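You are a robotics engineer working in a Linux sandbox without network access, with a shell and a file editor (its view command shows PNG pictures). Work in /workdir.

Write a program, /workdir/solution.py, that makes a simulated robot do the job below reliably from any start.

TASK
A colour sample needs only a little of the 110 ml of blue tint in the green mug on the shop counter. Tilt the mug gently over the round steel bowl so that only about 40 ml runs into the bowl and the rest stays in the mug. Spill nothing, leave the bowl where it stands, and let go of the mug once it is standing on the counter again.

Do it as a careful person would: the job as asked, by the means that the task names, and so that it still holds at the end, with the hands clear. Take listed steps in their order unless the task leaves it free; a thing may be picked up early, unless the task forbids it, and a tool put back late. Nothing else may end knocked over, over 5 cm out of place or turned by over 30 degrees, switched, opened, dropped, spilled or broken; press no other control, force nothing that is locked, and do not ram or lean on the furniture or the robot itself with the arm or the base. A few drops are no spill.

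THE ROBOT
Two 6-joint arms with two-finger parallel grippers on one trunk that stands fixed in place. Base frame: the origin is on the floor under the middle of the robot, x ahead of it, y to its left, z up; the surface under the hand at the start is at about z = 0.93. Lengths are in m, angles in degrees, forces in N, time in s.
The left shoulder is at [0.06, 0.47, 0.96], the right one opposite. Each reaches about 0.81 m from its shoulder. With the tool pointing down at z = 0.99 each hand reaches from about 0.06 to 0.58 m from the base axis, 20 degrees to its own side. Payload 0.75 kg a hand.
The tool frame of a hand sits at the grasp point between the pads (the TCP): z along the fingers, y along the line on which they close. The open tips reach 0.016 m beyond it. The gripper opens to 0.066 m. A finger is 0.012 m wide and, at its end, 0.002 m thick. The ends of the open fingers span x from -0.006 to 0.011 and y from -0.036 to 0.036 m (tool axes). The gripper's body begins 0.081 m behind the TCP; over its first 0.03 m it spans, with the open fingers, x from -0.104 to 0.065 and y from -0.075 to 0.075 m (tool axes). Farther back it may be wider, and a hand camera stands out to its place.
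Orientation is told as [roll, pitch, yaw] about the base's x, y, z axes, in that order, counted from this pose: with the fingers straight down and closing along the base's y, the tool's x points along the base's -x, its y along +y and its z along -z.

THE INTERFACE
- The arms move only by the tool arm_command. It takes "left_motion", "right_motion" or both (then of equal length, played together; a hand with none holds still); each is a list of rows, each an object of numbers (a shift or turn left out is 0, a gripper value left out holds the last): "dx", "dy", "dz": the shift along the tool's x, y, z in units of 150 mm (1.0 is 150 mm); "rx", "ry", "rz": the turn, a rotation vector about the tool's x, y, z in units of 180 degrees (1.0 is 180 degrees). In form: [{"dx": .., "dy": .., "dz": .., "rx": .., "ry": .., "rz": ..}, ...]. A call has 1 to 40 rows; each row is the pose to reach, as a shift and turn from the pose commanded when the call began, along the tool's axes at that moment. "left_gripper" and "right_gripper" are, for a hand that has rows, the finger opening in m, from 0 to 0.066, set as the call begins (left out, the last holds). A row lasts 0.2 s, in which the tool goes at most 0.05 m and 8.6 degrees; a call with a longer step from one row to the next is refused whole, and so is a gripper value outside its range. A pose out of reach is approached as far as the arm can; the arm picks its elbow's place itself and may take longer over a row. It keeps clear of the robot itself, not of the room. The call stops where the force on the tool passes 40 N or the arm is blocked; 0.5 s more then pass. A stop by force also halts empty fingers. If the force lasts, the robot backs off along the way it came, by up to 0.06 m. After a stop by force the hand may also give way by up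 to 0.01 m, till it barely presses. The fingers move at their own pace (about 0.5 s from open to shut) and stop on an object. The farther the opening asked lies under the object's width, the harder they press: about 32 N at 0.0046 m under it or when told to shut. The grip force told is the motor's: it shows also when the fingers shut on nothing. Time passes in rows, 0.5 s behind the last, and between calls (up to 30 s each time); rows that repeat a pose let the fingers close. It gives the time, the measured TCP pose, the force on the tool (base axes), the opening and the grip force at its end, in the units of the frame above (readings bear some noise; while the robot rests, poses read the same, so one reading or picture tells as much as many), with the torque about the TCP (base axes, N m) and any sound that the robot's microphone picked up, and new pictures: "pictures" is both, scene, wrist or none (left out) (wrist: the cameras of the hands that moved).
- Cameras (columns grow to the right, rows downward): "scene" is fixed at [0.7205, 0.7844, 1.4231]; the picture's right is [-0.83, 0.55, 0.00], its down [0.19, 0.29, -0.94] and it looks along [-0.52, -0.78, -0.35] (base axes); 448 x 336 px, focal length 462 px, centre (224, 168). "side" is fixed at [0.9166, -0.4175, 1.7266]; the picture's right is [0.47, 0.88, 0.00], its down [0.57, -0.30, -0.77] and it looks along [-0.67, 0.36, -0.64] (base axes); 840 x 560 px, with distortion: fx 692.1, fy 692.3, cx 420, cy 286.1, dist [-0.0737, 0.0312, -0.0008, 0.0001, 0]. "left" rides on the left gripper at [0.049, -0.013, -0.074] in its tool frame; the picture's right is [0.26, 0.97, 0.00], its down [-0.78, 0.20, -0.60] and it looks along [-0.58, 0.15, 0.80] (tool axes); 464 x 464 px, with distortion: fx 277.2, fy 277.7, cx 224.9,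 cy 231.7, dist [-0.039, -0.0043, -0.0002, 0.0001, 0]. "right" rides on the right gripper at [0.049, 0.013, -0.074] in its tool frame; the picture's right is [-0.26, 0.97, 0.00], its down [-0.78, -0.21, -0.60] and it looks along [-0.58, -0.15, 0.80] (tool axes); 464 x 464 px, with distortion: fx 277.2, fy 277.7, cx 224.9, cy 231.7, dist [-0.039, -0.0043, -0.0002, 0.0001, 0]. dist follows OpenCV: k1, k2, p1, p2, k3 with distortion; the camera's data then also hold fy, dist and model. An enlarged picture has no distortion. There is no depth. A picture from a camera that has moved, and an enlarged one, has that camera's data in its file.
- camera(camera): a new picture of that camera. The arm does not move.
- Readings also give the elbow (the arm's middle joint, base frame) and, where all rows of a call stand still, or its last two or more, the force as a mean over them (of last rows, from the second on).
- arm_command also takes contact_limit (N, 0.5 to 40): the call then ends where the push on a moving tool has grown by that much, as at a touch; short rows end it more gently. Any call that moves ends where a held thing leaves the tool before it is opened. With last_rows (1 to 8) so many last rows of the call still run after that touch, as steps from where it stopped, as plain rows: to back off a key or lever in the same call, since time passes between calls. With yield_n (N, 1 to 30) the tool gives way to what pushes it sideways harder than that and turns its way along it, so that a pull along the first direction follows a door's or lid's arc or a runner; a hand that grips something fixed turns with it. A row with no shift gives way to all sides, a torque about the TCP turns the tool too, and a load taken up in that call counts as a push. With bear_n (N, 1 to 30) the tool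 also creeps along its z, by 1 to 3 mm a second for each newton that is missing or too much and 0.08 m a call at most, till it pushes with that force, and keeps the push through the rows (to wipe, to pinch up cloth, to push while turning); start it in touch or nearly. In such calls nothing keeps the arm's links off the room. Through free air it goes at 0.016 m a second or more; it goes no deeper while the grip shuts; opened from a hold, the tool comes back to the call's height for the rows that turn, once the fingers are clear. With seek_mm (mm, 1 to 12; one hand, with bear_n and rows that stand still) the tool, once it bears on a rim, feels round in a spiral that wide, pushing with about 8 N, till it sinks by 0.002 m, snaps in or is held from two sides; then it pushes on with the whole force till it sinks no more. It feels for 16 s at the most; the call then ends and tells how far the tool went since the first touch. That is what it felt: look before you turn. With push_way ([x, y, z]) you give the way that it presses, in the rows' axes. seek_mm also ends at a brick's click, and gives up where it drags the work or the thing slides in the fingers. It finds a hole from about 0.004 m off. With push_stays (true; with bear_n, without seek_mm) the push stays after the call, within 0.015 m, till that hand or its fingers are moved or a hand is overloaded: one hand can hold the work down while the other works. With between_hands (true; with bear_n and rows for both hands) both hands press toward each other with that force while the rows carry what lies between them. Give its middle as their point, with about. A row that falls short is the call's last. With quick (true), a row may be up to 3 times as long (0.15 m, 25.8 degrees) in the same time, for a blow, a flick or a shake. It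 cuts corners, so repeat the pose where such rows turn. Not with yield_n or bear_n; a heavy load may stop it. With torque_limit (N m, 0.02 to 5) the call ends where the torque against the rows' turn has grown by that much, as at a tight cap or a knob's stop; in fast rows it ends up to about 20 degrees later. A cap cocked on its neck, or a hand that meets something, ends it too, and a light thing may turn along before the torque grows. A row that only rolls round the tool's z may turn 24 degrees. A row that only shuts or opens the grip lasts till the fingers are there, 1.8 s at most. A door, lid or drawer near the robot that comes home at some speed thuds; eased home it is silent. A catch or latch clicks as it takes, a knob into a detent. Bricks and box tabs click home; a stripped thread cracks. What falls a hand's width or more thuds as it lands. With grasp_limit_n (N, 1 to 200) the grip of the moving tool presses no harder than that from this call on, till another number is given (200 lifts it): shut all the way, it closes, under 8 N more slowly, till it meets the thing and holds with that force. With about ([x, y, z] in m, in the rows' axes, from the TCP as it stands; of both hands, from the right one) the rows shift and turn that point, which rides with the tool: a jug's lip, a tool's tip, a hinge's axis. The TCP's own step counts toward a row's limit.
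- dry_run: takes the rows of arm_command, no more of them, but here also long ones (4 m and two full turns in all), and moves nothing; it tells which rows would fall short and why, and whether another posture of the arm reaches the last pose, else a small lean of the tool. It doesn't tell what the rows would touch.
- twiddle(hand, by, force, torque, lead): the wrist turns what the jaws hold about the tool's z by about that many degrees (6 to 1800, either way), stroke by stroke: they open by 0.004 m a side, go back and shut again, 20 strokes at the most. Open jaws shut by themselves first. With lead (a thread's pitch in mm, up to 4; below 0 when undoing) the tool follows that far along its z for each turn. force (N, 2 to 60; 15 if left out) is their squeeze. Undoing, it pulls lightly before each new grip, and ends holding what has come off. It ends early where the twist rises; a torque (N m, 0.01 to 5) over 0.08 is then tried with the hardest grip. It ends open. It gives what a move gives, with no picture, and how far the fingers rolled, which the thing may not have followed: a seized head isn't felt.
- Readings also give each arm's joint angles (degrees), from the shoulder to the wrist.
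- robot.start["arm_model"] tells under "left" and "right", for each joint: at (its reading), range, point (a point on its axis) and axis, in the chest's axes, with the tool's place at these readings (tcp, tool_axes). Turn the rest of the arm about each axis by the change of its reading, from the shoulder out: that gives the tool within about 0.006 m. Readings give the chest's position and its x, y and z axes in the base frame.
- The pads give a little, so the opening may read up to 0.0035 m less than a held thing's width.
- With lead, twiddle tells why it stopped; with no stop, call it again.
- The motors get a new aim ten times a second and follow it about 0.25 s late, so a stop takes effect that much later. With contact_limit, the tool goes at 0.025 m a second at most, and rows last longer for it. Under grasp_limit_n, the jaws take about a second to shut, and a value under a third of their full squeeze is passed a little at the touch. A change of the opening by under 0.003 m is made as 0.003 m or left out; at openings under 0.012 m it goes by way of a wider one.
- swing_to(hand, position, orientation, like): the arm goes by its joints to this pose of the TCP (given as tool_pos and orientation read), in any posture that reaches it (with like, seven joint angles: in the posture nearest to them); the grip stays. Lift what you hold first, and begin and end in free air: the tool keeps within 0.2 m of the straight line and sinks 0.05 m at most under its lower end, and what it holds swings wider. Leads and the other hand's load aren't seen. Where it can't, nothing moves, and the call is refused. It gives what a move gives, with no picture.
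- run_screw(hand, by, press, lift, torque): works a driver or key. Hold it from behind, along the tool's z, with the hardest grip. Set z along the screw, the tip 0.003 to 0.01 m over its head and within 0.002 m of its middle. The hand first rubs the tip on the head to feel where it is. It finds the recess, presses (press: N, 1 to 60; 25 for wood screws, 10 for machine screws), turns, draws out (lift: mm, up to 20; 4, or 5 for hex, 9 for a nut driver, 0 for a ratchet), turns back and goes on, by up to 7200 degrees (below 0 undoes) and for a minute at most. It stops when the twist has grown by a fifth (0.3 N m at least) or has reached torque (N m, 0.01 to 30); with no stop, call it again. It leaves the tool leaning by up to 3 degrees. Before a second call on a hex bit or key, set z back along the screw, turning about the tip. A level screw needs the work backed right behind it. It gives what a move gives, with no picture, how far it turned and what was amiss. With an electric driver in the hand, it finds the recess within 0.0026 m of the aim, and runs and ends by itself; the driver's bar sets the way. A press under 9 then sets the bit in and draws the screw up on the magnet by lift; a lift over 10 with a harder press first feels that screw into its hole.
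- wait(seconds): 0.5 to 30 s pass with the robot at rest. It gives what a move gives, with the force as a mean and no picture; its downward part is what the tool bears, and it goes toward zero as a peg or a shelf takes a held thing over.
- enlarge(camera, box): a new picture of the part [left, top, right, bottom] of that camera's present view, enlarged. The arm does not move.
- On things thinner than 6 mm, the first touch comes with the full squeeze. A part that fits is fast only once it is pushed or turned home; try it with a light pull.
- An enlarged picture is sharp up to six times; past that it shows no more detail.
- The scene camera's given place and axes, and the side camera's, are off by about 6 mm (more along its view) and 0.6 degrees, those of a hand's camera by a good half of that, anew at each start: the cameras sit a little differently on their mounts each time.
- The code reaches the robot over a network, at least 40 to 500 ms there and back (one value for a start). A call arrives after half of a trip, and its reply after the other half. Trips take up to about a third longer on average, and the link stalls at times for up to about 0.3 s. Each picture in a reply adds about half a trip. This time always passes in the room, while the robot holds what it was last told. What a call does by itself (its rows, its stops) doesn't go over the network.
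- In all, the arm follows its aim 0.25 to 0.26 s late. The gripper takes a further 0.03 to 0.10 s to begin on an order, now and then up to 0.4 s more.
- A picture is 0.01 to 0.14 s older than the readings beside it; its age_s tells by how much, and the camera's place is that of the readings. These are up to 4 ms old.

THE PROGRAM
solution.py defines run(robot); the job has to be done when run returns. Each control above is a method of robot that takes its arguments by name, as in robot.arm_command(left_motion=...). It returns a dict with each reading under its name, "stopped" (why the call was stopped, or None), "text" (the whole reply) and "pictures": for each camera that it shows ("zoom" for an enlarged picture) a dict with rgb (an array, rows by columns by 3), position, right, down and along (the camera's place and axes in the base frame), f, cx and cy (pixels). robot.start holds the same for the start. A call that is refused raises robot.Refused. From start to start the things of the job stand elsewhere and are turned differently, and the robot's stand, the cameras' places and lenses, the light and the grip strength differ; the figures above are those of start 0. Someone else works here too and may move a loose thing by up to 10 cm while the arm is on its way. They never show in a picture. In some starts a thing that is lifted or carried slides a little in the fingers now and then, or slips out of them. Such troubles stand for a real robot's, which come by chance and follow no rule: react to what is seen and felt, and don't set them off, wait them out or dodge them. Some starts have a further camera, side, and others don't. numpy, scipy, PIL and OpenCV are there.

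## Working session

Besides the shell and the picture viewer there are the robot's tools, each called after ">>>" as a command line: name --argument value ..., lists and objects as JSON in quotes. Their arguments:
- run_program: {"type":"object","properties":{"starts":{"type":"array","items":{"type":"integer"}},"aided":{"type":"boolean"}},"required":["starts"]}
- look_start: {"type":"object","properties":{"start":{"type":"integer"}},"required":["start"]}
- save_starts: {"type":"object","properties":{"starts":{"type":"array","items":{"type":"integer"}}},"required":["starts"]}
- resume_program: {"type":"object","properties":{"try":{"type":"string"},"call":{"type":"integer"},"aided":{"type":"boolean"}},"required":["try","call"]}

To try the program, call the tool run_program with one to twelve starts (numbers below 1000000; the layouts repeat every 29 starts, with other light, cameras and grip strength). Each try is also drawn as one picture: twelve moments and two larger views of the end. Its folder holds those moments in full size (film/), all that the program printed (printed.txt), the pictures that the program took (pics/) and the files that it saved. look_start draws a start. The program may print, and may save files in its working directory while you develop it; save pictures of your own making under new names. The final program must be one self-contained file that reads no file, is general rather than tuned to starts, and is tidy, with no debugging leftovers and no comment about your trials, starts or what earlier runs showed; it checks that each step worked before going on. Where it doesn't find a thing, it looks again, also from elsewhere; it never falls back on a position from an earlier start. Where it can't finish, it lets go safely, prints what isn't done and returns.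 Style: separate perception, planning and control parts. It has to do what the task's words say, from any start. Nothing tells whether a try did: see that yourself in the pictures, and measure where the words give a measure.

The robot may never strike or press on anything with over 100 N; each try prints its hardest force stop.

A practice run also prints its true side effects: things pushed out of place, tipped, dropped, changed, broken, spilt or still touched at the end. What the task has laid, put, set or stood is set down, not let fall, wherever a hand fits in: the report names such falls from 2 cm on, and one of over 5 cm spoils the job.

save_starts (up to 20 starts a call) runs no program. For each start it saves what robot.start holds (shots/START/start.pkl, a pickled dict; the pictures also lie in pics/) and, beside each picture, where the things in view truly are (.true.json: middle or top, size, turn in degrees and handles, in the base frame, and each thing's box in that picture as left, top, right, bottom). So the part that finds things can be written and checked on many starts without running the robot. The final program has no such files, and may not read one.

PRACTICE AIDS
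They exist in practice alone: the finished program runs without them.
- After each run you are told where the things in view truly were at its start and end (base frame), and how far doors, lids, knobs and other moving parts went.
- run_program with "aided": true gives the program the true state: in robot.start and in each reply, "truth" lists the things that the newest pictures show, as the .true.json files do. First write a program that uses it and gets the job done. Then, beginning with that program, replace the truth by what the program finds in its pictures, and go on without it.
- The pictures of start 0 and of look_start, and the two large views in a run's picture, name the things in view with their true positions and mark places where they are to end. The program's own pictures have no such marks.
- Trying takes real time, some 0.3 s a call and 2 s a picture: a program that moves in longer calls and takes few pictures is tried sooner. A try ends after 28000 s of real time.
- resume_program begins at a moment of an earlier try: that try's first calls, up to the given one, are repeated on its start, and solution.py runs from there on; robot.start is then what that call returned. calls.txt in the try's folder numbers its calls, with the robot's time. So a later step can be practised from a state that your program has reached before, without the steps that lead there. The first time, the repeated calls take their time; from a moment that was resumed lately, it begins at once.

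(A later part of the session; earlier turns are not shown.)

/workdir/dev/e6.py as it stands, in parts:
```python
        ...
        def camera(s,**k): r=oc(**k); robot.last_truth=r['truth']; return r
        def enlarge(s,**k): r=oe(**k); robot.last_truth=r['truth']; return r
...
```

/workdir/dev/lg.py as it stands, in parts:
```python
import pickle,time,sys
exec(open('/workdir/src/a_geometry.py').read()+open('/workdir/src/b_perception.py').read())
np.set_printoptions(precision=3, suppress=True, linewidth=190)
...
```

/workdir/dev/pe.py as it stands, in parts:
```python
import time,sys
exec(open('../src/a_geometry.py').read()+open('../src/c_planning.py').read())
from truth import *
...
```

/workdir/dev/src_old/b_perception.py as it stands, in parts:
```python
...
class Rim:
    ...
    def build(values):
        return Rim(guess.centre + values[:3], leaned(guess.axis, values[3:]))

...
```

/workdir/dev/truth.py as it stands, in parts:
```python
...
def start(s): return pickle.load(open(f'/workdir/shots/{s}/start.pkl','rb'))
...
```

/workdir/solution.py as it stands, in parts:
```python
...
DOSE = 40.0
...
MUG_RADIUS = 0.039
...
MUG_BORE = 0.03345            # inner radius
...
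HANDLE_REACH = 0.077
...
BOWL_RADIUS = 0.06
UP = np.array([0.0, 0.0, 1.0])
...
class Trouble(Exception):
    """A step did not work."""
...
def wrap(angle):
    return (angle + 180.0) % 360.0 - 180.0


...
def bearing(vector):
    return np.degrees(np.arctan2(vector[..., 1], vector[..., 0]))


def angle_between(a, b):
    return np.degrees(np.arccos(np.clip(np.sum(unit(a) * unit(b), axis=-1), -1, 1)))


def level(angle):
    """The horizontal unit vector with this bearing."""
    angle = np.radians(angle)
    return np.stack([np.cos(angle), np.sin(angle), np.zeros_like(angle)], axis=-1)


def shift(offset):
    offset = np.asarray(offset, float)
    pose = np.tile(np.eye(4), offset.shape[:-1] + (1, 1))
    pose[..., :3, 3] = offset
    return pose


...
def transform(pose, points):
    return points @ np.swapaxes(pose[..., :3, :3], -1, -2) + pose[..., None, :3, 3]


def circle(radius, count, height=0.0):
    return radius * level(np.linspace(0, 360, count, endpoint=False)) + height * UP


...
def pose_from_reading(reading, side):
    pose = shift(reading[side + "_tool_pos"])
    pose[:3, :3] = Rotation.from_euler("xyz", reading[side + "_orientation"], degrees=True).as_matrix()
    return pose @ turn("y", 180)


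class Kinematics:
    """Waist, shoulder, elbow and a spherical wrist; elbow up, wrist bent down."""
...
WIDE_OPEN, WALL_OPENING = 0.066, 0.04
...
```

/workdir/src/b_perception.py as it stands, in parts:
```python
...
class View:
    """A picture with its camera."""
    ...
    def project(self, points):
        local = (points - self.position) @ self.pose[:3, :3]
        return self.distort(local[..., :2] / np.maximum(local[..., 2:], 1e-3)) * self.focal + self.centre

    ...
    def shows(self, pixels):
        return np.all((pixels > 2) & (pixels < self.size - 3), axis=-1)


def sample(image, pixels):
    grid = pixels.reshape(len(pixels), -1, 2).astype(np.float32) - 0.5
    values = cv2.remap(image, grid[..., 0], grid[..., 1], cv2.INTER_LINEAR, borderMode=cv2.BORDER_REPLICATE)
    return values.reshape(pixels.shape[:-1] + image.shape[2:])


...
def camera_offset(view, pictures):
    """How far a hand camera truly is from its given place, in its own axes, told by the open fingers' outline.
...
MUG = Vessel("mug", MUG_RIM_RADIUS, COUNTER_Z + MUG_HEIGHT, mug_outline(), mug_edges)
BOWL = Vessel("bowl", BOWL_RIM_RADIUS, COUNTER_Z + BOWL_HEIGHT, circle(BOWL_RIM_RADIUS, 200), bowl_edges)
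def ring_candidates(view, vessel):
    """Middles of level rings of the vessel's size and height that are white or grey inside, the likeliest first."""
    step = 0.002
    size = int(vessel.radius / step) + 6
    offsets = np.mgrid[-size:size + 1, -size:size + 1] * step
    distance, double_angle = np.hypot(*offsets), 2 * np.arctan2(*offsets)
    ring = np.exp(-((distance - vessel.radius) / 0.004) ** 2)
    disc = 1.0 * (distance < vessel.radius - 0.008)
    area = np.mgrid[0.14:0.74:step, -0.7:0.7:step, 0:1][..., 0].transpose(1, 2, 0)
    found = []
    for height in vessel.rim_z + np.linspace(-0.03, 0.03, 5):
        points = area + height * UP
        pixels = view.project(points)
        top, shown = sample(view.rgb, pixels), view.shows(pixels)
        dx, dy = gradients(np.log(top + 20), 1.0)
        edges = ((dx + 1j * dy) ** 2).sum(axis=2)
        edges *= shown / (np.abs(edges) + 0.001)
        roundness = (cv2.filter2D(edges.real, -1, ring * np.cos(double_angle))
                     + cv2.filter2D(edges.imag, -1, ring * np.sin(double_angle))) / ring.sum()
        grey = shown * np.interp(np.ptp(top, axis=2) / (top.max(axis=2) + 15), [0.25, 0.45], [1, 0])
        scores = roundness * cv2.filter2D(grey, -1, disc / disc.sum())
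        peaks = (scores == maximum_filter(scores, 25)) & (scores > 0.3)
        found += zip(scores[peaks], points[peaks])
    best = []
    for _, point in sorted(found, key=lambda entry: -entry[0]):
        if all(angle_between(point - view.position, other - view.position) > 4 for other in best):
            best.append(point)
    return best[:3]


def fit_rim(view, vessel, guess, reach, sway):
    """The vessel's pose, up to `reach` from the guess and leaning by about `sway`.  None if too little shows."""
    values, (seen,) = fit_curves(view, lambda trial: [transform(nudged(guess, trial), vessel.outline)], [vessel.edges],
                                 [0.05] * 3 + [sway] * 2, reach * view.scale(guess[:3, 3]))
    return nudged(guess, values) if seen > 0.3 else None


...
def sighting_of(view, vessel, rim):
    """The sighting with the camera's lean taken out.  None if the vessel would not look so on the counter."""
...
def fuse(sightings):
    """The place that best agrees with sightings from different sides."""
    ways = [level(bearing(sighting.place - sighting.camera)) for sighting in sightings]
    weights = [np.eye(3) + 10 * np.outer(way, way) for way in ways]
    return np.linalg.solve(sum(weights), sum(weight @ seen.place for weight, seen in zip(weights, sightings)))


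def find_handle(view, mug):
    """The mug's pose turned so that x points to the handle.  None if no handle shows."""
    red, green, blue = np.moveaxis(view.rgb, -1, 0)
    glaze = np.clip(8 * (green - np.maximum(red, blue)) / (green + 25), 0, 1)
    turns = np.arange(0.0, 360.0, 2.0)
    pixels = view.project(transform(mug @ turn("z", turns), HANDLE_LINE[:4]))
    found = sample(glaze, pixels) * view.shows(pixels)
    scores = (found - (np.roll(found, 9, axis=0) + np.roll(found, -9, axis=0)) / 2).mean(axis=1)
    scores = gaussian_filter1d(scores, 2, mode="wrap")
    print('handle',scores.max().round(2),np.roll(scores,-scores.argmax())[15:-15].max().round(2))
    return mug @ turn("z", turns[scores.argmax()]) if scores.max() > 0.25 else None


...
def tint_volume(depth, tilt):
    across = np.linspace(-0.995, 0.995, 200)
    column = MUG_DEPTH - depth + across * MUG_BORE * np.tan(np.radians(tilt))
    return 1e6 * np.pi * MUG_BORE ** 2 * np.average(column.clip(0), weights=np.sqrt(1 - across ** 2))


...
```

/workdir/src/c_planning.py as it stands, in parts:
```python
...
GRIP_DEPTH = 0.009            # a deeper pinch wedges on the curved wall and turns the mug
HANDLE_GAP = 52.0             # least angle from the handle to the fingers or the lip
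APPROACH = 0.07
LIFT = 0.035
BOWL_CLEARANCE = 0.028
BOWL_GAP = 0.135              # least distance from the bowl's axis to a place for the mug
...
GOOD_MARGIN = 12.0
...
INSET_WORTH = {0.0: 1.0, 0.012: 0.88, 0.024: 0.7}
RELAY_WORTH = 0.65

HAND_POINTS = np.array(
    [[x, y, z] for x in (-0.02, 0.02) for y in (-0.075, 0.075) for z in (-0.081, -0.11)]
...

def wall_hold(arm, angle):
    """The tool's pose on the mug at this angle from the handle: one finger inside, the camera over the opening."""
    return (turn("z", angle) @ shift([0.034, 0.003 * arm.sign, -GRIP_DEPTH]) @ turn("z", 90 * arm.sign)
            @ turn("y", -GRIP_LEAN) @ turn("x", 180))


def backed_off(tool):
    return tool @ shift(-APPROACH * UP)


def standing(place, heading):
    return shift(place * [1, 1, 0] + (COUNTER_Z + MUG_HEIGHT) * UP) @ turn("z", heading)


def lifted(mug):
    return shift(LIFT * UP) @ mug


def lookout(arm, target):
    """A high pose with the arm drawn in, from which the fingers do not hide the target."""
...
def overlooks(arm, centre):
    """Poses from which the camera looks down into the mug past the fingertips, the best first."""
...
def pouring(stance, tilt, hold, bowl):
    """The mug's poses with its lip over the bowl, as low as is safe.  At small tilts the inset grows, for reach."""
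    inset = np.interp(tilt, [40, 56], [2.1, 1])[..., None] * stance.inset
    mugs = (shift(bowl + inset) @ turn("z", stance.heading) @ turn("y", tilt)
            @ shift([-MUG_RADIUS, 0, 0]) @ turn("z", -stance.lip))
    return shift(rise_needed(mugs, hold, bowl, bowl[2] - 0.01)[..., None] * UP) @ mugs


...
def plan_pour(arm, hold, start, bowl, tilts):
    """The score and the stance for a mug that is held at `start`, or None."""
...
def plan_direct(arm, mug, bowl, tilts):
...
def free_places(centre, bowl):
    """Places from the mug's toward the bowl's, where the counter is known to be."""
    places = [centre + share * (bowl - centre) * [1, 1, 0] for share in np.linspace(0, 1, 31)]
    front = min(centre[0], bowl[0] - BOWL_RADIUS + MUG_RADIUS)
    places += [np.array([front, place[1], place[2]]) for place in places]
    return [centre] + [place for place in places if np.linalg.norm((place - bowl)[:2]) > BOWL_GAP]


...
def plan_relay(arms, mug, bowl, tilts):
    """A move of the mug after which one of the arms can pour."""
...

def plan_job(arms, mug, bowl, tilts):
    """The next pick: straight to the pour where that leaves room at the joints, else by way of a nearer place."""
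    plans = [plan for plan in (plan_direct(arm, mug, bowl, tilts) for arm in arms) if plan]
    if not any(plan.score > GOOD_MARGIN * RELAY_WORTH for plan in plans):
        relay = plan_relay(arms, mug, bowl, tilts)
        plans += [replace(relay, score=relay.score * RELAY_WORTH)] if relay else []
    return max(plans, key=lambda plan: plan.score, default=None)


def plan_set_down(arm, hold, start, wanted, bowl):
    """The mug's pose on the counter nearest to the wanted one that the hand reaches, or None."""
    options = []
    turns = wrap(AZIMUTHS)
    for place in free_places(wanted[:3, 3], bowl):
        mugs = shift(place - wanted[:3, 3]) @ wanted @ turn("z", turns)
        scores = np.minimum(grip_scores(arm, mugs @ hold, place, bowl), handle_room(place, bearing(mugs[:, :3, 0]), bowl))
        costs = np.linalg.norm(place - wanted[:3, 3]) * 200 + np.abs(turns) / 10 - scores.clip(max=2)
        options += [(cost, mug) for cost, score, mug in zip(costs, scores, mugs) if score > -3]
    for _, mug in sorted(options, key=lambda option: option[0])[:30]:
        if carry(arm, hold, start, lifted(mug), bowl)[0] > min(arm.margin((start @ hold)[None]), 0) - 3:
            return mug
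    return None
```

```bash
cd /workdir; python3 - <<'E'
p='src/b_perception.py'; s=open(p).read()
s=s.replace("    print('handle',scores.max().round(2),np.roll(scores,-scores.argmax())[15:-15].max().round(2))\n","")
s=s.replace("if scores.max() > 0.25 else None","if scores.max() > 0.4 else None")
s=s.replace('''def fit_rim(view, vessel, guess, reach, sway):
    """The vessel's pose, up to `reach` from the guess and leaning by about `sway`.  None if too little shows."""''','''def fit_rim(view, vessel, guess, reach, sway, least=0.3):
    """The vessel's pose, up to `reach` from the guess and leaning by about `sway`.

    None if less than the share `least` of its rim shows.
    """''')
s=s.replace("if seen > 0.3 else None","if seen > least else None")
s=s.replace("        top, shown = sample(view.rgb, pixels), view.shows(pixels)\n","        top = sample(view.rgb, pixels)\n        shown = view.shows(pixels) & (angle_between(view.position - points, UP) < 72)\n")
open(p,'w').write(s)

p='src/c_planning.py'; s=open(p).read()
s=s.replace('''RELAY_WORTH = 0.65
''','''RELAY_WORTH = 0.65
POUR_HEAD = 0.0025            # how far the tint stands over the lip when it has almost stopped running
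''')
s=s.replace('''def wall_hold(''','''def tilt_for(volume):
    """The tilt at which this much stays in the mug."""
    def excess(tilt):
        angle = np.radians(tilt)
        return tint_volume(MUG_BORE * np.tan(angle) - POUR_HEAD / np.cos(angle), tilt) - np.clip(volume, 12, 280)
    return brentq(excess, 1.0, 89.9)


def pour_tilts(volume, rest):
    """From a tilt at which the tint lies well back from the lip to the one that leaves the rest."""
    return np.linspace(min(40.0, tilt_for(volume) - 20), tilt_for(rest) + 3, 5)


def wall_hold(''')
a=s.index('def plan_job'); b=s.index('def plan_set_down')
s=s[:a]+'''def plan_job(arms, mug, bowl, tilts, relayed):
    """The next pick: straight to the pour where that leaves room at the joints, else by way of a nearer place."""
    plans = [plan for plan in (plan_direct(arm, mug, bowl, tilts) for arm in arms) if plan]
    if not any(relayed or plan.score > GOOD_MARGIN * RELAY_WORTH for plan in plans):
        relay = plan_relay(arms, mug, bowl, tilts)
        plans += [replace(relay, score=relay.score * RELAY_WORTH)] if relay else []
    return max(plans, key=lambda plan: plan.score, default=None)


'''+s[b:]
s=s.replace('''    return [centre] + [place for place in places if np.linalg.norm((place - bowl)[:2]) > BOWL_GAP]''','''    own = [centre] if np.linalg.norm((centre - bowl)[:2]) > BOWL_RADIUS + MUG_RADIUS + 0.015 else []
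    return own + [place for place in places if np.linalg.norm((place - bowl)[:2]) > BOWL_GAP]''')
open(p,'w').write(s)
E
cat > src/d_control.py <<'E'


# --------------------------------------------------------------------------
# Control: one arm with its gripper and camera
# --------------------------------------------------------------------------

JOINT_FRICTION = np.array([0.2, 0.6, 0.35, 0.25, 0.25, 0.25])    # degrees by which each joint sticks

# Paces, in metres and degrees a row.
BRISK = (0.028, 5.5)
STEADY = (0.014, 3.5)
CAREFUL = (0.008, 1.5)
GENTLE = (0.006, 0.7)


def straight(start, goal, count=12):
    share = np.linspace(0, 1, count)[:, None]
    spin = Rotation.from_matrix(goal[:3, :3] @ start[:3, :3].T).as_rotvec()
    poses = shift((1 - share) * start[:3, 3] + share * goal[:3, 3])
    poses[:, :3, :3] = Rotation.from_rotvec(share * spin).as_matrix() @ start[:3, :3]
    return poses


def resample(path, knots, at):
    return np.column_stack([np.interp(at, knots, column) for column in path.T])


def rows_between(poses, pace):
    """How many rows each step of a path takes at this pace."""
    turns = Rotation.from_matrix(poses[:-1, :3, :3]).inv() * Rotation.from_matrix(poses[1:, :3, :3])
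    return np.maximum(np.linalg.norm(np.diff(poses[:, :3, 3], axis=0), axis=1) / pace[0],
                      np.degrees(turns.magnitude()) / pace[1])


class Hand:
    """An arm with its gripper and camera.  Its aim leads the wanted pose by the soft joints' sag and friction."""

    def __init__(self, robot, side):
        self.robot, self.side = robot, side
        self.arm = Kinematics(robot.start, side)
        self.reading = robot.start
        self.aim = self.joints
        self.drift = np.zeros(6)         # which way each joint last moved
        self.lost_lead = np.zeros(6)     # what a stop has taken out of the aim
        self.camera = View(robot.start["pictures"][side])
        self.camera.pose = np.linalg.inv(self.pose) @ self.camera.pose
        self.finger_pictures = [self.camera.rgb]
        self.mount_error = np.zeros(3)
        self.hold = None                 # the tool's pose on the mug while it has the mug
        self.at_mug = False

    @property
    def pose(self):
        return pose_from_reading(self.reading, self.side)

    @property
    def joints(self):
        return self.arm.joints(self.pose)

    @property
    def opening(self):
        return self.reading[self.side + "_width"]

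    @property
    def mug(self):
        return self.pose @ np.linalg.inv(self.hold)

    # Moving

    def play(self, aims, opening=None):
        """Send aims for the joints as rows, with more between them where a step would be too long."""
        path = np.vstack([self.aim, aims])
        knots = np.concatenate([[0], np.cumsum(np.ceil(rows_between(self.arm.pose(path), (0.046, 8.0)) + 1e-6))])
        aims = resample(path, knots, np.arange(1, knots[-1] + 1))
        for first in range(0, len(aims), 40):
            batch, lead = aims[first:first + 40], self.aim - self.joints
            steps = np.linalg.inv(self.arm.pose(self.aim)) @ self.arm.pose(batch)
            rows = np.hstack([steps[:, :3, 3] / 0.15, Rotation.from_matrix(steps[:, :3, :3]).as_rotvec() / np.pi])
            order = {self.side + "_motion": [dict(zip(("dx", "dy", "dz", "rx", "ry", "rz"), row))
                                             for row in rows.tolist()]}
            if opening is not None:
                order[self.side + "_gripper"] = opening
            self.reading = self.robot.arm_command(**order)
            self.aim = batch[-1]
            if self.reading["stopped"]:
                self.aim, self.drift, self.lost_lead = self.joints, np.zeros(6), self.lost_lead + lead
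                raise Trouble(f"the {self.side} arm was stopped: {self.reading['stopped']}")
            self.lost_lead = np.zeros(6)

    def track(self, path, pace, opening=None, longest=16, unload=False):
        """Follow a path of joint angles in pieces, each with a soft start and end and a fresh measure of the sag.

        With `unload` the lead fades, so that the counter takes over the weight.
        """
        knots = np.concatenate([[0], np.cumsum(rows_between(self.arm.pose(path), pace) + 1e-6)])
        ends = np.linspace(0, knots[-1], int(knots[-1] / longest) + 2)
        for begin, end in zip(ends, ends[1:]):
            count = int(end - begin) + (12 if unload else 4)
            speed = np.minimum(np.minimum(np.arange(1, count + 1), np.arange(count, 0, -1)), 3)
            share = np.concatenate([[0], np.cumsum(speed) / speed.sum()])
            wanted = resample(path, knots, begin + share * (end - begin))
            wanted += (self.joints - wanted[0]) * (1 - share[:, None])
            sag = self.aim - self.joints - JOINT_FRICTION * self.drift + self.lost_lead
            aims = []
            for before, joints, done in zip(wanted, wanted[1:], share[1:]):
                self.drift = np.clip(self.drift + (joints - before) / 0.15, -1, 1)
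                aims.append(joints + sag * (1 - done * unload) + JOINT_FRICTION * self.drift)
            self.play(np.array(aims), opening)

    def follow(self, poses, pace, **options):
        self.track(np.unwrap(self.arm.joints(poses), period=360, axis=0), pace, **options)

    def move(self, pose, pace, **options):
        self.follow(straight(self.pose, pose), pace, **options)

    def swing(self, pose, **options):
        """Go through free air by the joints, unless the hand is there already."""
        goal = self.arm.joints(pose)
        if np.abs(goal - self.joints).max() > 2.5 or options:
            self.track(np.linspace(self.joints, goal, 20), BRISK, longest=34, **options)

    def grip(self, opening):
        self.play(np.tile(self.aim + self.lost_lead, (5, 1)), opening)

    # Looking

    def take(self, picture):
        view = View(picture)
        view.pose = view.pose @ shift(self.mount_error)
        return view

    def look(self):
        """The camera's whole picture.  The first ones with open fingers also tell how the camera is mounted."""
        picture = self.robot.camera(camera=self.side)["pictures"][self.side]
        if self.opening > WIDE_OPEN - 0.001 and len(self.finger_pictures) < 6:
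            self.finger_pictures.append(View(picture).rgb)
            self.mount_error = camera_offset(self.camera, self.finger_pictures)
        return self.take(picture)

    def look_closely(self, rim, radius):
        """An enlarged picture of this much round a rim's middle, as far as that is in view."""
        points = transform(np.linalg.inv(self.pose) @ rim, circle(radius, 12))
        pixels = self.camera.project(points - self.camera.pose[:3, :3] @ self.mount_error)
        low = np.clip(pixels.min(axis=0), 0, self.camera.size - 40)
        high = np.clip(pixels.max(axis=0), low + 40, self.camera.size)
        box = [int(value) for value in (*low, *high)]
        return self.take(self.robot.enlarge(camera=self.side, box=box)["pictures"]["zoom"])

    def sight(self, vessel, candidate, least=0.55):
        """The sighting of a vessel that stands about there, or None."""
        view = self.look_closely(shift(candidate), 1.5 * vessel.radius)
        sway = 8.0 if angle_between(view.position - candidate, UP) > 25 else 0.5
        rim = fit_rim(view, vessel, shift(candidate), 0.008, sway, least)
        return None if rim is None else sighting_of(view, vessel, rim)

    def find(self, vessel):
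        """The sighting of a vessel that stands anywhere in view, or None."""
        sightings = (self.sight(vessel, candidate) for candidate in ring_candidates(self.look(), vessel))
        return next(filter(None, sightings), None)

    def gauge_standing(self):
        """The mug below the camera, with its handle's direction and its contents, or None."""
        for candidate in ring_candidates(self.look(), MUG):
            view = self.look_closely(shift(candidate), HANDLE_REACH + 0.01)
            rim = fit_rim(view, MUG, shift(candidate), 0.008, 0.5, 0.55)
            if rim is not None and abs(rim[2, 3] - MUG.rim_z) < 0.03:
                mug = find_handle(view, rim)
                return None if mug is None else fit_tint(self.look_closely(mug, MUG_RADIUS + 0.008), mug)
        return None

    def refit(self, mug, reach, sway):
        """A close picture of the mug and its pose in it; that is None if it is not within `reach` of this one."""
        view = self.look_closely(mug, MUG_RADIUS + reach)
        return view, fit_rim(view, MUG, mug, reach, sway)

    # Handling the mug

    def pick(self, mug, hold):
        """Steer the fingers over the wall by sight, pinch it and lift.  Returns the pose in which the mug stood."""
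        self.swing(lifted(backed_off(mug @ hold)), opening=WALL_OPENING)
        self.at_mug = True
        for step, reach in enumerate((0.025, 0.012, 0.01, 0.008, 0.008, 0.008)):
            _, mug = self.refit(mug, reach, 3.0)
            if mug is None:
                raise Trouble("the mug is no longer where the hand was going")
            goal = mug @ hold
            if np.linalg.norm((goal - self.pose)[:3, 3]) < (0.002 if step < 4 else 0.004):
                break
            self.move(goal if step else backed_off(goal, 0.045), CAREFUL)
        else:
            raise Trouble("the fingers did not get round the mug's wall")
        self.grip(0.0)
        if not 0.002 < self.opening < 0.012:
            raise Trouble("the fingers did not close on the mug's wall")
        self.hold = np.linalg.inv(mug) @ self.pose
        self.check_hold()
        raised = lifted(self.pose)
        for _ in range(2):
            self.move(raised, GENTLE)
        self.check_hold()
        return mug

    def check_hold(self):
        """Measure anew how the mug sits in the fingers.  Returns the picture."""
        for reach in (0.008, 0.02):
            view, mug = self.refit(self.mug, reach, 6.0)
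            if mug is not None:
                self.hold = np.linalg.inv(mug) @ self.pose
                break
        if self.opening < 0.002:
            self.hold = None
            raise Trouble("the mug has slipped out of the fingers")
        return view

    def has_slid(self):
        return transform(self.hold, 0.016 * UP[None])[0, 2] > -LEAST_DEPTH

    def bring(self, mugs, pace, **options):
        """Take the held mug through these poses."""
        self.follow(mugs @ self.hold, pace, **options)

    def stand_mug(self, home):
        """Lower the mug till the counter bears it, and let go."""
        self.move(shift(0.01 * UP) @ home @ self.hold, GENTLE)
        goal = shift(-0.003 * UP) @ home @ self.hold
        for _ in range(3):
            self.move(goal, GENTLE, unload=True)
            if self.pose[2, 3] > goal[2, 3] - 0.005:
                break
            goal[2, 3] = self.pose[2, 3] - 0.003
        self.withdraw()

    def withdraw(self):
        """Open the fingers and draw them off the mug."""
        self.grip(WALL_OPENING)
        self.hold = None
        clear = backed_off(self.pose)
        self.move(clear, CAREFUL)
        self.at_mug = False
        self.swing(lifted(clear), opening=WIDE_OPEN)
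E
cat > src/e_job.py <<'E'


# --------------------------------------------------------------------------
# Control: the job
# --------------------------------------------------------------------------

# Where the cameras are aimed in a search: x, and y counted toward the hand's own side.
SEARCH_TARGETS = [(0.42, 0.15), (0.38, 0.35), (0.42, -0.08), (0.3, 0.1), (0.4, 0.58), (0.56, 0.2)]
ROUNDS = 8
CYCLES = 8
DWELL = 3.0                   # seconds at a pour's deepest tilt
FIRST_RESERVE = 17.0          # how much of the dose the first tilt leaves to later ones
NEAR_ENOUGH = 3.0             # a shortfall that ends the pouring
TOP_UP_FROM = 6.0             # a shortfall in the standing mug for which it is taken up again
GAUGE_TILT_BIAS = 2.2         # the tint climbs the wall, so that its edge overstates the tilt
GAUGE_GAIN = 1.05


class NotFound(Exception):
    """A thing shows from nowhere."""


class Job:
    def __init__(self, robot):
        self.robot = robot
        self.hands = [Hand(robot, side) for side in ("left", "right")]
        self.bowl = None              # the middle of its rim
        self.watch = {}               # for each hand, where it aimed to see the bowl and what it saw
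        self.mug = None               # its pose on the counter
        self.home = None              # the same as the hand that has it measured it
        self.volume = None            # what is in the mug
        self.rest = None              # what is to stay in it
        self.relayed = False
        self.tilted = False

    def other(self, hand):
        return self.hands[hand is self.hands[0]]

    # Finding the things

    def search(self, vessel, hands):
        for x, y in SEARCH_TARGETS:
            for hand in hands:
                hand.swing(lookout(hand.arm, np.array([x, y * np.sign(hand.arm.shoulder[1]), vessel.rim_z])))
                seen = hand.find(vessel)
                if seen:
                    return seen.place
        raise NotFound(f"the {vessel.name} was not found")

    def watch_bowl(self, hand, place):
        """Aim this hand's camera at the bowl, and note what it sees."""
        self.watch.pop(hand, None)
        for offset in ([0, 0, 0], [0, 0, -0.05], [-0.05, 0, 0], [0.05, 0, 0]):
            post = lookout(hand.arm, place + offset)
            hand.swing(post)
            seen = hand.find(BOWL)
            if seen and np.linalg.norm(seen.place - place) < 0.12:
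                self.watch[hand] = post, seen
                return

    def locate_bowl(self):
        """Fix the bowl's place from both sides."""
        place = self.search(BOWL, self.hands) if self.bowl is None else self.bowl
        for _ in range(3):
            for hand in self.hands:
                self.watch_bowl(hand, place)
            sightings = [seen for _, seen in self.watch.values()]
            if not sightings:
                place = self.search(BOWL, self.hands)
            elif np.linalg.norm(sightings[0].place - sightings[-1].place) < 0.05:
                self.bowl = fuse(sightings)
                return
        raise Trouble("the cameras do not agree on the bowl's place")

    def bowl_has_moved(self, hand):
        """Check the bowl with the free hand's camera, and follow it if someone has moved it."""
        if hand in self.watch:
            post, before = self.watch[hand]
            seen = hand.sight(BOWL, before.place, least=0.3) or hand.find(BOWL)
            if seen:
                move = seen.place - before.place
                if np.linalg.norm(move) < 0.012:
                    return False
                self.bowl, self.watch[hand] = self.bowl + move, (post, seen)
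                return True
        self.watch_bowl(hand, self.bowl)
        if hand not in self.watch:
            raise Trouble("the bowl is out of sight")
        place = self.watch[hand][1].place
        if np.linalg.norm(place - self.bowl) < 0.025:
            return False
        self.bowl = place
        return True

    def make_room_for(self, hand):
        idle = self.other(hand)
        idle.swing(self.watch[idle][0] if idle in self.watch else lookout(idle.arm, self.bowl))

    def inspect_mug(self, hand=None):
        """Look down into the standing mug for its pose and contents.  Returns the hand that looked."""
        place = self.search(MUG, self.hands) if self.mug is None else self.mug[:3, 3]
        for attempt in range(6):
            nearest = sorted(self.hands, key=lambda one: (one is not hand, np.linalg.norm(one.arm.shoulder - place)))
            options = [(one, pose) for one in nearest for pose in overlooks(one.arm, place)]
            if not options:
                break
            looker, pose = options[attempt % len(options)]
            self.make_room_for(looker)
            looker.swing(pose)
            gauge = looker.gauge_standing()
            if not gauge:
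                seen = looker.find(MUG)
                place = seen.place if seen else self.search(MUG, nearest)
            elif np.linalg.norm((gauge.mug[:3, 3] - place)[:2]) > 0.035:
                place = gauge.mug[:3, 3]
            else:
                self.mug, self.volume = standing(gauge.mug[:3, 3], bearing(gauge.mug[:3, 0])), gauge.volume
                if not self.tilted:
                    self.rest = self.volume - DOSE
                return looker
        raise Trouble("the mug's handle and contents could not be made out")

    # Moving the mug

    def plan(self):
        """Choose a hand and a hold, from a look at the mug with that hand's own camera."""
        hand = None
        for _ in range(3):
            looker = self.inspect_mug(hand)
            plan = plan_job([one.arm for one in self.hands], self.mug, self.bowl,
                            pour_tilts(self.volume, self.rest), self.relayed)
            if not plan:
                raise Trouble("no arm reaches both the mug and the bowl")
            hand = next(one for one in self.hands if one.arm is plan.arm)
            if hand is looker:
                return hand, plan
        self.make_room_for(hand)
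        return hand, plan

    def carry(self, hand, goal):
        """Take the mug to this pose, with an eye on how it sits in the fingers."""
        _, mugs = carry(hand.arm, hand.hold, hand.mug, goal, self.bowl)
        third = len(mugs) // 3
        for first in range(0, len(mugs), third):
            hand.bring(mugs[max(first - 1, 0):first + third], STEADY, longest=12)
            hand.check_hold()
        hand.move(goal @ hand.hold, GENTLE)

    def set_down(self, hand, wanted):
        home = plan_set_down(hand.arm, hand.hold, hand.mug, wanted, self.bowl)
        self.home = wanted if home is None else home
        self.carry(hand, lifted(self.home))
        self.mug = standing(self.home[:3, 3], bearing(self.home[:3, 0]))
        hand.stand_mug(self.home)

    # Pouring

    def stage(self, hand, tilts):
        """Bring the lip over the bowl at the first tilt.  Returns the stance."""
        self.bowl_has_moved(self.other(hand))
        for _ in range(3):
            plan = plan_pour(hand.arm, hand.hold, hand.mug, self.bowl, tilts)
            if not plan or hand.has_slid():
                raise Trouble("the mug has to be gripped anew")
            self.carry(hand, pouring(plan[1], tilts[0], hand.hold, self.bowl))
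            if not self.bowl_has_moved(self.other(hand)):
                return plan[1]
        raise Trouble("the bowl does not stay in its place")

    def gauge_held(self, hand, up, sway):
        self.robot.wait(seconds=1.0)
        for _ in range(2):
            view = hand.check_hold()
            gauge = fit_tint(view, hand.mug, up, sway)
            if gauge:
                return gauge
        raise Trouble("the tint does not show in the held mug")

    def tip(self, hand, stance, low, high):
        """Tilt the mug from `low` to `high`, let it run and tilt it back.  Returns the tilt that was reached."""
        def sweep(start, end, pace):
            hand.bring(pouring(stance, np.linspace(start, end, 8), hand.hold, self.bowl), pace)

        self.tilted = True
        onset = min(high - 6, low + 14)
        try:
            sweep(low, onset, CAREFUL)
            hand.check_hold()
            sweep(onset, high, GENTLE)
            self.robot.wait(seconds=DWELL)
            hand.check_hold()
            return angle_between(hand.mug[:3, 2], UP)
        finally:
            if hand.hold is not None:
                sweep(angle_between(hand.mug[:3, 2], UP), low, CAREFUL)
                sweep(low, low, GENTLE)

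    def pour(self, hand):
        """Tilt deeper each time, by what the gauge tells between the tilts, till the rest is left."""
        tilts = pour_tilts(self.volume, self.rest)
        stance = self.stage(hand, tilts)
        before = self.gauge_held(hand, UP, 4.0)
        overread = angle_between(hand.mug[:3, 2], UP) - angle_between(before.mug[:3, 2], before.up) + GAUGE_TILT_BIAS
        tilt = tilt_for(self.rest + FIRST_RESERVE) + overread
        for _ in range(CYCLES):
            reached = self.tip(hand, stance, tilts[0], tilt)
            after = self.gauge_held(hand, before.up, 1.0)
            poured = GAUGE_GAIN * (before.volume - after.volume)
            self.volume, before = self.volume - poured, after
            if self.volume < self.rest + NEAR_ENOUGH:
                return
            tilt = max(tilt, reached) + np.clip(0.85 * (tilt_for(self.rest) - tilt_for(self.volume)), 0.6, 5)
            if hand.has_slid() or self.bowl_has_moved(self.other(hand)):
                raise Trouble("the mug has slid or the bowl has moved")

    # The whole

    def work_round(self):
        """Pick the mug up once, to stand it nearer or to pour.  Returns whether the dose is then in the bowl."""
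        self.locate_bowl()
        hand, plan = self.plan()
        if self.volume < self.rest + TOP_UP_FROM:
            return True
        self.home = hand.pick(self.mug, plan.hold)
        if plan.relay is not None:
            self.bowl_has_moved(self.other(hand))
            self.set_down(hand, plan.relay)
            self.relayed = True
            return False
        self.pour(hand)
        self.bowl_has_moved(self.other(hand))
        self.set_down(hand, self.home)
        self.inspect_mug(hand)
        return self.volume < self.rest + TOP_UP_FROM

    def free_hands(self):
        """Stand a held mug on the counter, and draw the fingers off it."""
        for hand in self.hands:
            for _ in range(4):
                try:
                    if hand.hold is not None:
                        self.set_down(hand, self.mug if self.home is None else self.home)
                    elif hand.at_mug:
                        hand.withdraw()
                except Trouble as trouble:
                    print(f"While freeing the hand, {trouble}.")

    def run(self):
        done = False
        for _ in range(ROUNDS):
            try:
                done = self.work_round()
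            except Trouble as trouble:
                print(f"Beginning anew: {trouble}.")
                self.free_hands()
            except NotFound as trouble:
                print(f"Giving up: {trouble}.")
                break
            if done:
                break
        self.free_hands()
        for hand in self.hands:
            hand.swing(lookout(hand.arm, hand.arm.shoulder + [0.4, 0, 0]))
        poured = self.rest + DOSE - self.volume if self.tilted else 0.0
        print(f"{'Done' if done else 'Not done'}: about {poured:.0f} ml of {DOSE:.0f} ml have been poured.")


def run(robot):
    Job(robot).run()
E
python3 - <<'E'
p='/workdir/src/c_planning.py'; s=open(p).read()
s=s.replace('''def backed_off(tool):
    return tool @ shift(-APPROACH * UP)''','''def backed_off(tool, distance=0.07):
    return tool @ shift(-distance * UP)''').replace("APPROACH = 0.07\n","")
s=s.replace("HANDLE_GAP = 52.0 ","LEAST_DEPTH = 0.013           # of the fingertips below the rim, for a safe hold\nHANDLE_GAP = 52.0 ")
open(p,'w').write(s)
E
cat > dev/trace.py <<'E'


# ---- dev tracing ----
import pickle, traceback
np.set_printoptions(precision=3, suppress=True, linewidth=170)
LOG=[]; STATE={}
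class Proxy:
    def __init__(s,r): s.r=r; s.start=r.start; s.Refused=r.Refused
    def __getattr__(s,n):
        f=getattr(s.r,n)
        def g(**k):
            o=f(**k)
            if o.get('time_s') is not None: STATE['t']=o['time_s']
            if 'truth' in o and n in('camera','enlarge'):
                T=o['truth']; STATE['truth']=T['things'] if isinstance(T,dict) else T
            if n=='arm_command':
                for side in('left','right'):
                    if side+'_motion' in k: STATE['F']=max(STATE.get('F',0),np.linalg.norm(o[side+'_ft_force']))
            return o
        return g
def P(*a): print('%4.0f'%STATE.get('t',0),*a)
def tmug():
    t=[t for t in STATE.get('truth',[]) if t['name']=='mug']; return t[0] if t else None
def keep(tag,v,**k):
    LOG.append(dict(tag=tag,rgb=v.rgb.astype(np.uint8),pose=v.pose,focal=v.focal,centre=v.centre,lens=v.lens,truth=tmug(),t=STATE.get('t'),**k))
def holdtxt(h):
    G=h.hold; r=level(bearing(G[:3,3])); t=np.cross(UP,r)
    return 'r%.1f d%.1f lean %.1f/%.1f az%.0f w%.1f'%(1e3*np.hypot(*G[:2,3]),-1e3*G[2,3],np.degrees(np.arcsin(G[:3,2]@t)),np.degrees(np.arcsin(G[:3,2]@r)),bearing(G[:3,3]),h.opening*1e3)
def wrapm(cls,name,after):
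    f=getattr(cls,name)
    def g(*a,**k):
        o=f(*a,**k); after(o,*a,**k); return o
    setattr(cls,name,g)
def _ch(o,h):
    t=tmug(); keep('hold',o,mug=h.mug,tool=h.pose,side=h.side)
    P('  hold',holdtxt(h),'tilt %.1f'%angle_between(h.mug[:3,2],UP),'true',t and t['tilt'],'F%.0f'%STATE.pop('F',0),'q',h.joints.round().astype(int))
wrapm(Hand,'check_hold',_ch)
wrapm(Job,'locate_bowl',lambda o,j:P('bowl',j.bowl,[s.place[:2] for _,s in j.watch.values()]))
wrapm(Job,'bowl_has_moved',lambda o,j,h:o and P('BOWL MOVED',j.bowl))
wrapm(Job,'inspect_mug',lambda o,j,*a:P('mug',o.side,j.mug[:2,3],'hdl %.0f V %.1f rest %.1f'%(bearing(j.mug[:3,0]),j.volume,j.rest)))
wrapm(Job,'plan',lambda o,j:P('plan',o[0].side,'score %.1f az %.0f'%(o[1].score,bearing(o[1].hold[:3,3])),o[1].relay is not None and (o[1].relay[:2,3],round(bearing(o[1].relay[:3,0])))))
wrapm(Job,'stage',lambda o,j,h,t:P('stance lip %.0f heading %.0f inset %.0f'%(wrap(o.lip-bearing(h.hold[:3,3])),o.heading,1e3*np.linalg.norm(o.inset)),t.round()))
wrapm(Job,'gauge_held',lambda o,j,h,*a:(LOG[-1].update(tag='gauge'),P('GAUGE V %.1f seen %.2f tilt %.1f up'%(o.volume,o.seen,angle_between(o.up,o.mug[:3,2])),np.degrees(o.up[:2]).round(1))))
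wrapm(Job,'tip',lambda o,j,h,s,lo,hi:P('TIP want %.1f reached %.1f'%(hi,o)))
_ft=fit_tint
def fit_tint(view,mug,up=None,sway=2.0):
    g=_ft(view,mug,up,sway)
    if up is None: keep('stand',view,mug=mug)
    return g
_rf=Hand.refit
def _refit(h,mug,reach,sway):
    v,m=_rf(h,mug,reach,sway)
    if h.hold is None:
        keep('servo',v,mug=m,guess=mug,tool=h.pose)
        P('  servo',None if m is None else ((m[:3,3]-mug[:3,3])*1e3).round(),None if m is None else 'lean %.1f'%angle_between(m[:3,2],UP),'F%.0f'%STATE.pop('F',0))
    return v,m
Hand.refit=_refit
def run(robot):
    try: Job(Proxy(robot)).run()
    except Exception: traceback.print_exc(); print(traceback.format_exc())
    pickle.dump(LOG,open('log.pkl','wb'))
E
cat > build.sh <<'E'
#!/bin/bash
# build.sh [extra dev file]
cd /workdir; cat src/[a-e]_*.py "$@" > solution.py; python3 -m py_compile solution.py
E
chmod +x build.sh; ./build.sh dev/trace.py; cat dev/pe.py
```

```text
import time,sys
exec(open('../src/a_geometry.py').read()+open('../src/c_planning.py').read())
from truth import *
st=start(0); arms=[Kinematics(st,s) for s in ('left','right')]; names=dict(zip(arms,'LR'))
def clear(P,T):
    best=(999,'')
    for t in T:
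        if t['name']=='mug' or t['centre'][2]<.9 or 'bowl' in t['name']: continue
        c=np.array(t['centre']); h=np.array(t['size'])/2; d=(P.reshape(-1,3)-c)@turn('z',t['yaw'])[:3,:3]
        if 'cone' in t['name']:
            r=h[0]*(1-.45*np.clip((d[:,2]+h[2])/(2*h[2]),0,1)); g=np.hypot(np.maximum(np.hypot(d[:,0],d[:,1])-r,0),np.maximum(abs(d[:,2])-h[2],0))
        else: g=np.linalg.norm(np.maximum(abs(d)-h,0),axis=1)
        best=min(best,(round(g.min()*1e3),t['name'][-4:]))
    return best
def pts(hold): return np.vstack([MUG_POINTS,transform(hold,HAND_POINTS)])
tilts=np.array([40.,48,56,64,72,80])
def ev(mug,b,T):
    out=''; t0=time.time()
    for k in range(3):
        p=plan_job(arms,mug,b,tilts)
        if not p: return out+' NO PLAN'
        o=overlooks(p.arm,mug[:3,3]); tool=mug@p.hold
        if o:
            z=transform(p.arm.pose(np.linspace(p.arm.joints(o[0]),p.arm.joints(backed_off(tool)),20)),HAND_POINTS)[...,2].min()
        out+=' | %s %.0f az %.0f ov %d z %.0f'%(names[p.arm],p.score,bearing(tool[:3,3]-mug[:3,3]),len(o),(z-1.025)*1e3 if o else 0)
        if p.relay is None: break
        mg,path=carry(p.arm,p.hold,lifted(mug),lifted(p.relay),b); path=np.concatenate([mug[None],path,p.relay[None]])
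        out+=' relay %s turn %.0f %s'%(p.relay[:2,3].round(2),wrap(bearing(p.relay[:3,0])-bearing(mug[:3,0])),clear(transform(path,pts(p.hold)),T)); mug=p.relay
    else: return out+' LOOP'
    sc,stn=plan_pour(p.arm,p.hold,lifted(mug),b,tilts); P=pouring(stn,tilts,p.hold,b)
    mg,path=carry(p.arm,p.hold,lifted(mug),P[0],b); path=np.concatenate([mug[None],path,P])
    lipz=transform(P,MUG_RADIUS*level(stn.lip))[:,0,2]-1
    return out+' lip %.0f eta %.0f in %.0f %s q %s lipz %s %.1fs'%(abs(wrap(stn.lip-bearing(p.hold[:3,3])))-5,stn.heading,np.linalg.norm(stn.inset)*1e3,clear(transform(path,pts(p.hold)),T),p.arm.joints(P[-2]@p.hold).round().astype(int)[2:],(lipz[[0,3,5]]*1e3).round().astype(int),time.time()-t0)
if __name__=='__main__':
  for s in range(29):
    m,y,b=mugbowl(s); print(s,m.round(2),b.round(2),ev(standing(np.r_[m,0],np.degrees(y)),np.r_[b,1.0],things(s)))
```

```bash
cd /workdir
python3 - <<'E'
exec(open('/workdir/solution.py').read())
for v in (106,88,73,66,48,33,20): print(v,round(tilt_for(v),1))
E
```

```text
106 63.5
88 67.0
73 70.0
66 71.6
48 75.7
33 79.6Traceback (most recent call last):
  File "<stdin>", line 2, in <module>
  File "<string>", line 525, in tilt_for
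    r = _zeros._brentq(f, a, b, xtol, rtol, maxiter, args, full_output, disp)
ValueError: f(a) and f(b) must have different signs
```

>>> run_program --starts '[0,6]' --aided true

```text
start 0: the program ran to its end; ended at 1670 s after 1745 calls; force stops 0; side effects: mug tipped; spilled 84 ml or g; something was spilt; picture: runs/011_start0/film.png
truly, at the start (base frame, m): mug middle [0.403, 0.245, 0.977], turned 70.0 degrees; cleaner bowl middle [0.437, -0.097, 0.965], turned 26.0 degrees; button blank middle [0.563, -0.46, 0.937], turned 0.0 degrees; ribbon reel middle [0.575, 0.463, 0.944], turned 0.0 degrees; button blank middle [0.563, -0.4, 0.937], turned 0.0 degrees; wool cone middle [0.575, 0.318, 0.99], turned 0.0 degrees; coat button middle [0.56, -0.59, 0.937], turned 0.0 degrees; blank dish middle [0.585, -0.425, 0.941], turned 90.0 degrees; ribbon reel middle [0.575, 0.578, 0.944], turned 0.0 degrees; coat button middle [0.56, -0.63, 0.937], turned 0.0 degrees; leather disc middle [0.606, -0.46, 0.935], turned 0.0 degrees; leather disc middle [0.606, -0.4, 0.935], turned 0.0 degrees; coat button middle [0.56, -0.67, 0.937], turned 0.0 degrees; coat button middle [0.61, -0.59, 0.937], turned 0.0 degrees; button dish middle [0.585, -0.65, 0.941], turned 90.0 degrees; coat button middle [0.61, -0.63, 0.937], turned 0.0 degrees
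truly, at the end (base frame, m): mug middle [0.382, 0.287, 0.961], turned 27.0 degrees; cleaner bowl middle [0.437, -0.097, 0.965], turned 26.0 degrees
truly, parts that move: ribbon meter crank turns from 0 (shut) to 360 (open) degrees: -0 at the start, -0 to -0 on the way, -0 at the end; wool winder crank turns from 0 (shut) to 360 (open) degrees: -0 at the start, -0 to -0 on the way, -0 at the end; ribbon meter turntable turns from 0 (shut) to 360 (open) degrees: -0 at the start, -0 to -0 on the way, -0 at the end; wool winder turntable turns from 0 (shut) to 360 (open) degrees: -0 at the start, -0 to -0 on the way, -0 at the end; ribbon pinch lever turns from 0 (shut) to 60 (open) degrees: 0 at the start, 0 to 0 on the way, 0 at the end; ribbon meter zero key slides from 0 (shut) to 3 (open) mm: -0 at the start, -0 to -0 on the way, -0 at the end
  12 bowl [ 0.439 -0.104  1.   ] [array([ 0.453, -0.095]), array([ 0.431, -0.099])]
  22 mug left [0.401 0.234] hdl 70 V 90.9 rest 50.9
  22 plan left score 7.2 az 75 False
  28   servo [ 1. -2.  8.] lean 3.1 F14
  31   servo [-1. -2. -1.] lean 3.2 F19
  34   servo [-1. -1. -2.] lean 3.1 F17
  36   servo [-0.  0.  0.] lean 3.1 F13
  38   hold r34.6 d8.8 lean -24.5/-0.2 az83 w5.3 tilt 4.4 true 2 F8 q [ 49   9  91 -27  90 -68]
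Beginning anew: the left arm was stopped: stopped in row 9 (left hand): the held thing left the tool; the commanded pose is now the measured one.
While freeing the hand, the mug has slipped out of the fingers.
  54 bowl [ 0.44  -0.104  1.   ] [array([ 0.453, -0.095]), array([ 0.432, -0.099])]
  62 mug left [0.398 0.241] hdl 80 V 88.9 rest 48.9
  62 plan left score 7.2 az 75 False
  69   servo [-0. -2.  8.] lean 3.1 F21
  72   servo [-1. -2. -1.] lean 3.1 F19
  74   servo [-1. -1. -2.] lean 3.2 F20
  76   servo [-0. -0.  0.] lean 3.1 F5
  78   hold r34.5 d8.3 lean -24.6/-1.3 az86 w5.3 tilt 4.7 true 2 F5 q [ 49  10  89 -25  94 -60]
  82   hold r34.5 d8.4 lean -24.7/-0.8 az86 w4.9 tilt 5.0 true 2 F13 q [ 49  10  83 -26 100 -62]
  82 BOWL MOVED [ 0.448 -0.095  1.   ]
Beginning anew: the left arm was stopped: stopped in row 14 (left hand): the held thing left the tool; the commanded pose is now the measured one.
While freeing the hand, the mug has slipped out of the fingers.
 102 bowl [ 0.44  -0.104  1.   ] [array([ 0.454, -0.095]), array([ 0.432, -0.098])]
Beginning anew: the mug's handle and contents could not be made out.
 372 bowl [ 0.44  -0.104  1.   ] [array([ 0.454, -0.095]), array([ 0.432, -0.098])]
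Beginning anew: the mug's handle and contents could not be made out.
 630 bowl [ 0.437 -0.102  1.   ] [array([ 0.451, -0.092]), array([ 0.432, -0.098])]
Beginning anew: the mug's handle and contents could not be made out.
 886 bowl [ 0.44  -0.104  1.   ] [array([ 0.454, -0.094]), array([ 0.431, -0.098])]
Beginning anew: the mug's handle and contents could not be made out.
1145 bowl [ 0.435 -0.099  1.   ] [array([ 0.448, -0.089]), array([ 0.431, -0.097])]
Beginning anew: the mug's handle and contents could not be made out.
1403 bowl [ 0.439 -0.104  1.   ] [array([ 0.454, -0.094]), array([ 0.432, -0.099])]
Beginning anew: the mug's handle and contents could not be made out.
Not done: about 0 ml of 40 ml have been poured.

start 6: the program ran to its end; ended at 219 s after 119 calls; force stops 0; side effects: none; picture: runs/011_start6/film.png
truly, at the start (base frame, m): mug middle [0.367, 0.26, 0.977], turned -62.0 degrees; cleaner bowl middle [0.359, -0.036, 0.965], turned 85.0 degrees; coat button middle [0.56, -0.54, 0.937], turned 0.0 degrees; button blank middle [0.563, -0.41, 0.937], turned 0.0 degrees; coat button middle [0.56, -0.58, 0.937], turned 0.0 degrees; button blank middle [0.563, -0.35, 0.937], turned 0.0 degrees; coat button middle [0.56, -0.62, 0.937], turned 0.0 degrees; blank dish middle [0.585, -0.375, 0.941], turned 90.0 degrees; wool cone middle [0.575, 0.243, 0.99], turned 0.0 degrees; button dish middle [0.585, -0.6, 0.941], turned 90.0 degrees; leather disc middle [0.606, -0.41, 0.935], turned 0.0 degrees; coat button middle [0.61, -0.54, 0.937], turned 0.0 degrees; coat button middle [0.56, -0.66, 0.937], turned 0.0 degrees; coat button middle [0.61, -0.58, 0.937], turned 0.0 degrees; leather disc middle [0.606, -0.35, 0.935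], turned 0.0 degrees; wool cone middle [0.575, 0.358, 0.99], turned 0.0 degrees
truly, at the end (base frame, m): mug middle [0.373, 0.263, 0.977], turned -48.0 degrees; cleaner bowl middle [0.359, -0.036, 0.965], turned 85.0 degrees; wool cone middle [0.575, 0.358, 0.99], turned 0.0 degrees
truly, parts that move: ribbon meter crank turns from 0 (shut) to 360 (open) degrees: -0 at the start, -0 to -0 on the way, -0 at the end; wool winder crank turns from 0 (shut) to 360 (open) degrees: -0 at the start, -0 to -0 on the way, -0 at the end; wool winder turntable turns from 0 (shut) to 360 (open) degrees: -0 at the start, -0 to -0 on the way, -0 at the end; eyelet press lever turns from 0 (shut) to 55 (open) degrees: -0 at the start, -0 to -0 on the way, -0 at the end; eyelet press ram slides from 0 (shut) to 37 (open) mm: 0 at the start, 0 to 0 on the way, 0 at the end
5 d9.7 lean -22.5/-3.2 az174 w6.9 tilt 14.4 true 16 F19 q [  54   -4   98  -33   72 -123]
  63   hold r35.8 d6.7 lean -19.4/-4.3 az178 w6.2 tilt 29.6 true 30 F20 q [  62    8   83  -42   68 -133]
  67   hold r35.5 d6.2 lean -19.7/-3.9 az177 w6.2 tilt 39.4 true 40 F26 q [  66   22   62  -45   62 -149]
  69 BOWL MOVED [ 0.348 -0.04   1.   ]
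  74   hold r35.7 d6.3 lean -19.7/-4.0 az178 w6.2 tilt 40.0 true 41 F21 q [  66   22   63  -46   61 -149]
  76   hold r35.7 d6.0 lean -19.7/-3.9 az177 w6.2 tilt 39.8 true 41 F28 q [  67   22   61  -45   62 -150]
  78   hold r35.8 d6.1 lean -19.8/-3.8 az177 w6.2 tilt 40.0 true 41 F6 q [  67   22   61  -45   62 -151]
  80 stance lip 125 heading 180 inset 0 [40. 49. 58. 67. 76.]
  85   hold r36.4 d4.5 lean -20.0/-3.4 az176 w6.2 tilt 40.0 true 41 F4 q [  67   22   61  -45   62 -151]
  85 GAUGE V 86.3 seen 0.27 tilt 44.9 up [5.  1.2]
  89   hold r35.7 d5.7 lean -19.8/-3.8 az177 w6.2 tilt 53.8 true 55 F24 q [  71   21   76  -68   55 -133]
 100   hold r36.3 d5.4 lean -20.0/-3.2 az175 w6.0 tilt 66.2 true 67 F24 q [  74   20   85  -89   58 -116]
 109 TIP want 66.2 reached 66.2
 111   hold r36.0 d5.5 lean -19.7/-4.0 az178 w6.0 tilt 39.6 true 41 F28 q [  67   22   61  -45   62 -152]
 111 GAUGE V 80.5 seen 0.27 tilt 44.8 up [5.3 1.1]
 118   hold r35.7 d5.9 lean -19.8/-3.9 az178 w6.0 tilt 53.4 true 54 F26 q [  71   21   75  -68   56 -133]
 130   hold r36.6 d5.6 lean -19.9/-3.1 az175 w6.0 tilt 71.7 true 72 F24 q [  75   20   88  -96   60 -110]
 140 TIP want 71.2 reached 71.7
 142   hold r36.0 d4.5 lean -19.9/-3.4 az176 w6.0 tilt 39.8 true 41 F27 q [  67   23   61  -45   62 -151]
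 142 GAUGE V 56.9 seen 0.23 tilt 45.3 up [5.5 1. ]
 148   hold r36.5 d1.3 lean -23.7/-5.4 az-179 w5.5 tilt 50.3 true 51 F25 q [  71   21   76  -68   56 -134]
 161   hold r37.4 d0.3 lean -24.1/-4.3 az179 w5.5 tilt 73.4 true 74 F23 q [  75   19   93 -106   61 -102]
 171 TIP want 73.4 reached 73.4
 173   hold r36.2 d1.2 lean -23.5/-5.8 az-178 w5.5 tilt 40.5 true 42 F24 q [  68   19   67  -50   57 -147]
 173 GAUGE V 48.7 seen 0.21 tilt 45.8 up [5.3 0.7]
 179   hold r35.6 d0.5 lean -23.8/-5.8 az-178 w5.5 tilt 27.5 true 28 F18 q [  65    9   80  -43   70 -136]
 183   hold r36.9 d-1.5 lean -28.4/-8.4 az-176 w5.3 tilt 10.6 true 11 F17 q [  56   -4   96  -32   75 -125]
 186   hold r36.9 d-1.3 lean -28.2/-8.9 az-176 w5.3 tilt 1.7 true 1 F16 q [  44  -19  113  -25   71 -115]
 205 mug left [0.357 0.278] hdl -50 V 52.9 rest 61.0
Done: about 48 ml of 40 ml have been poured.
```

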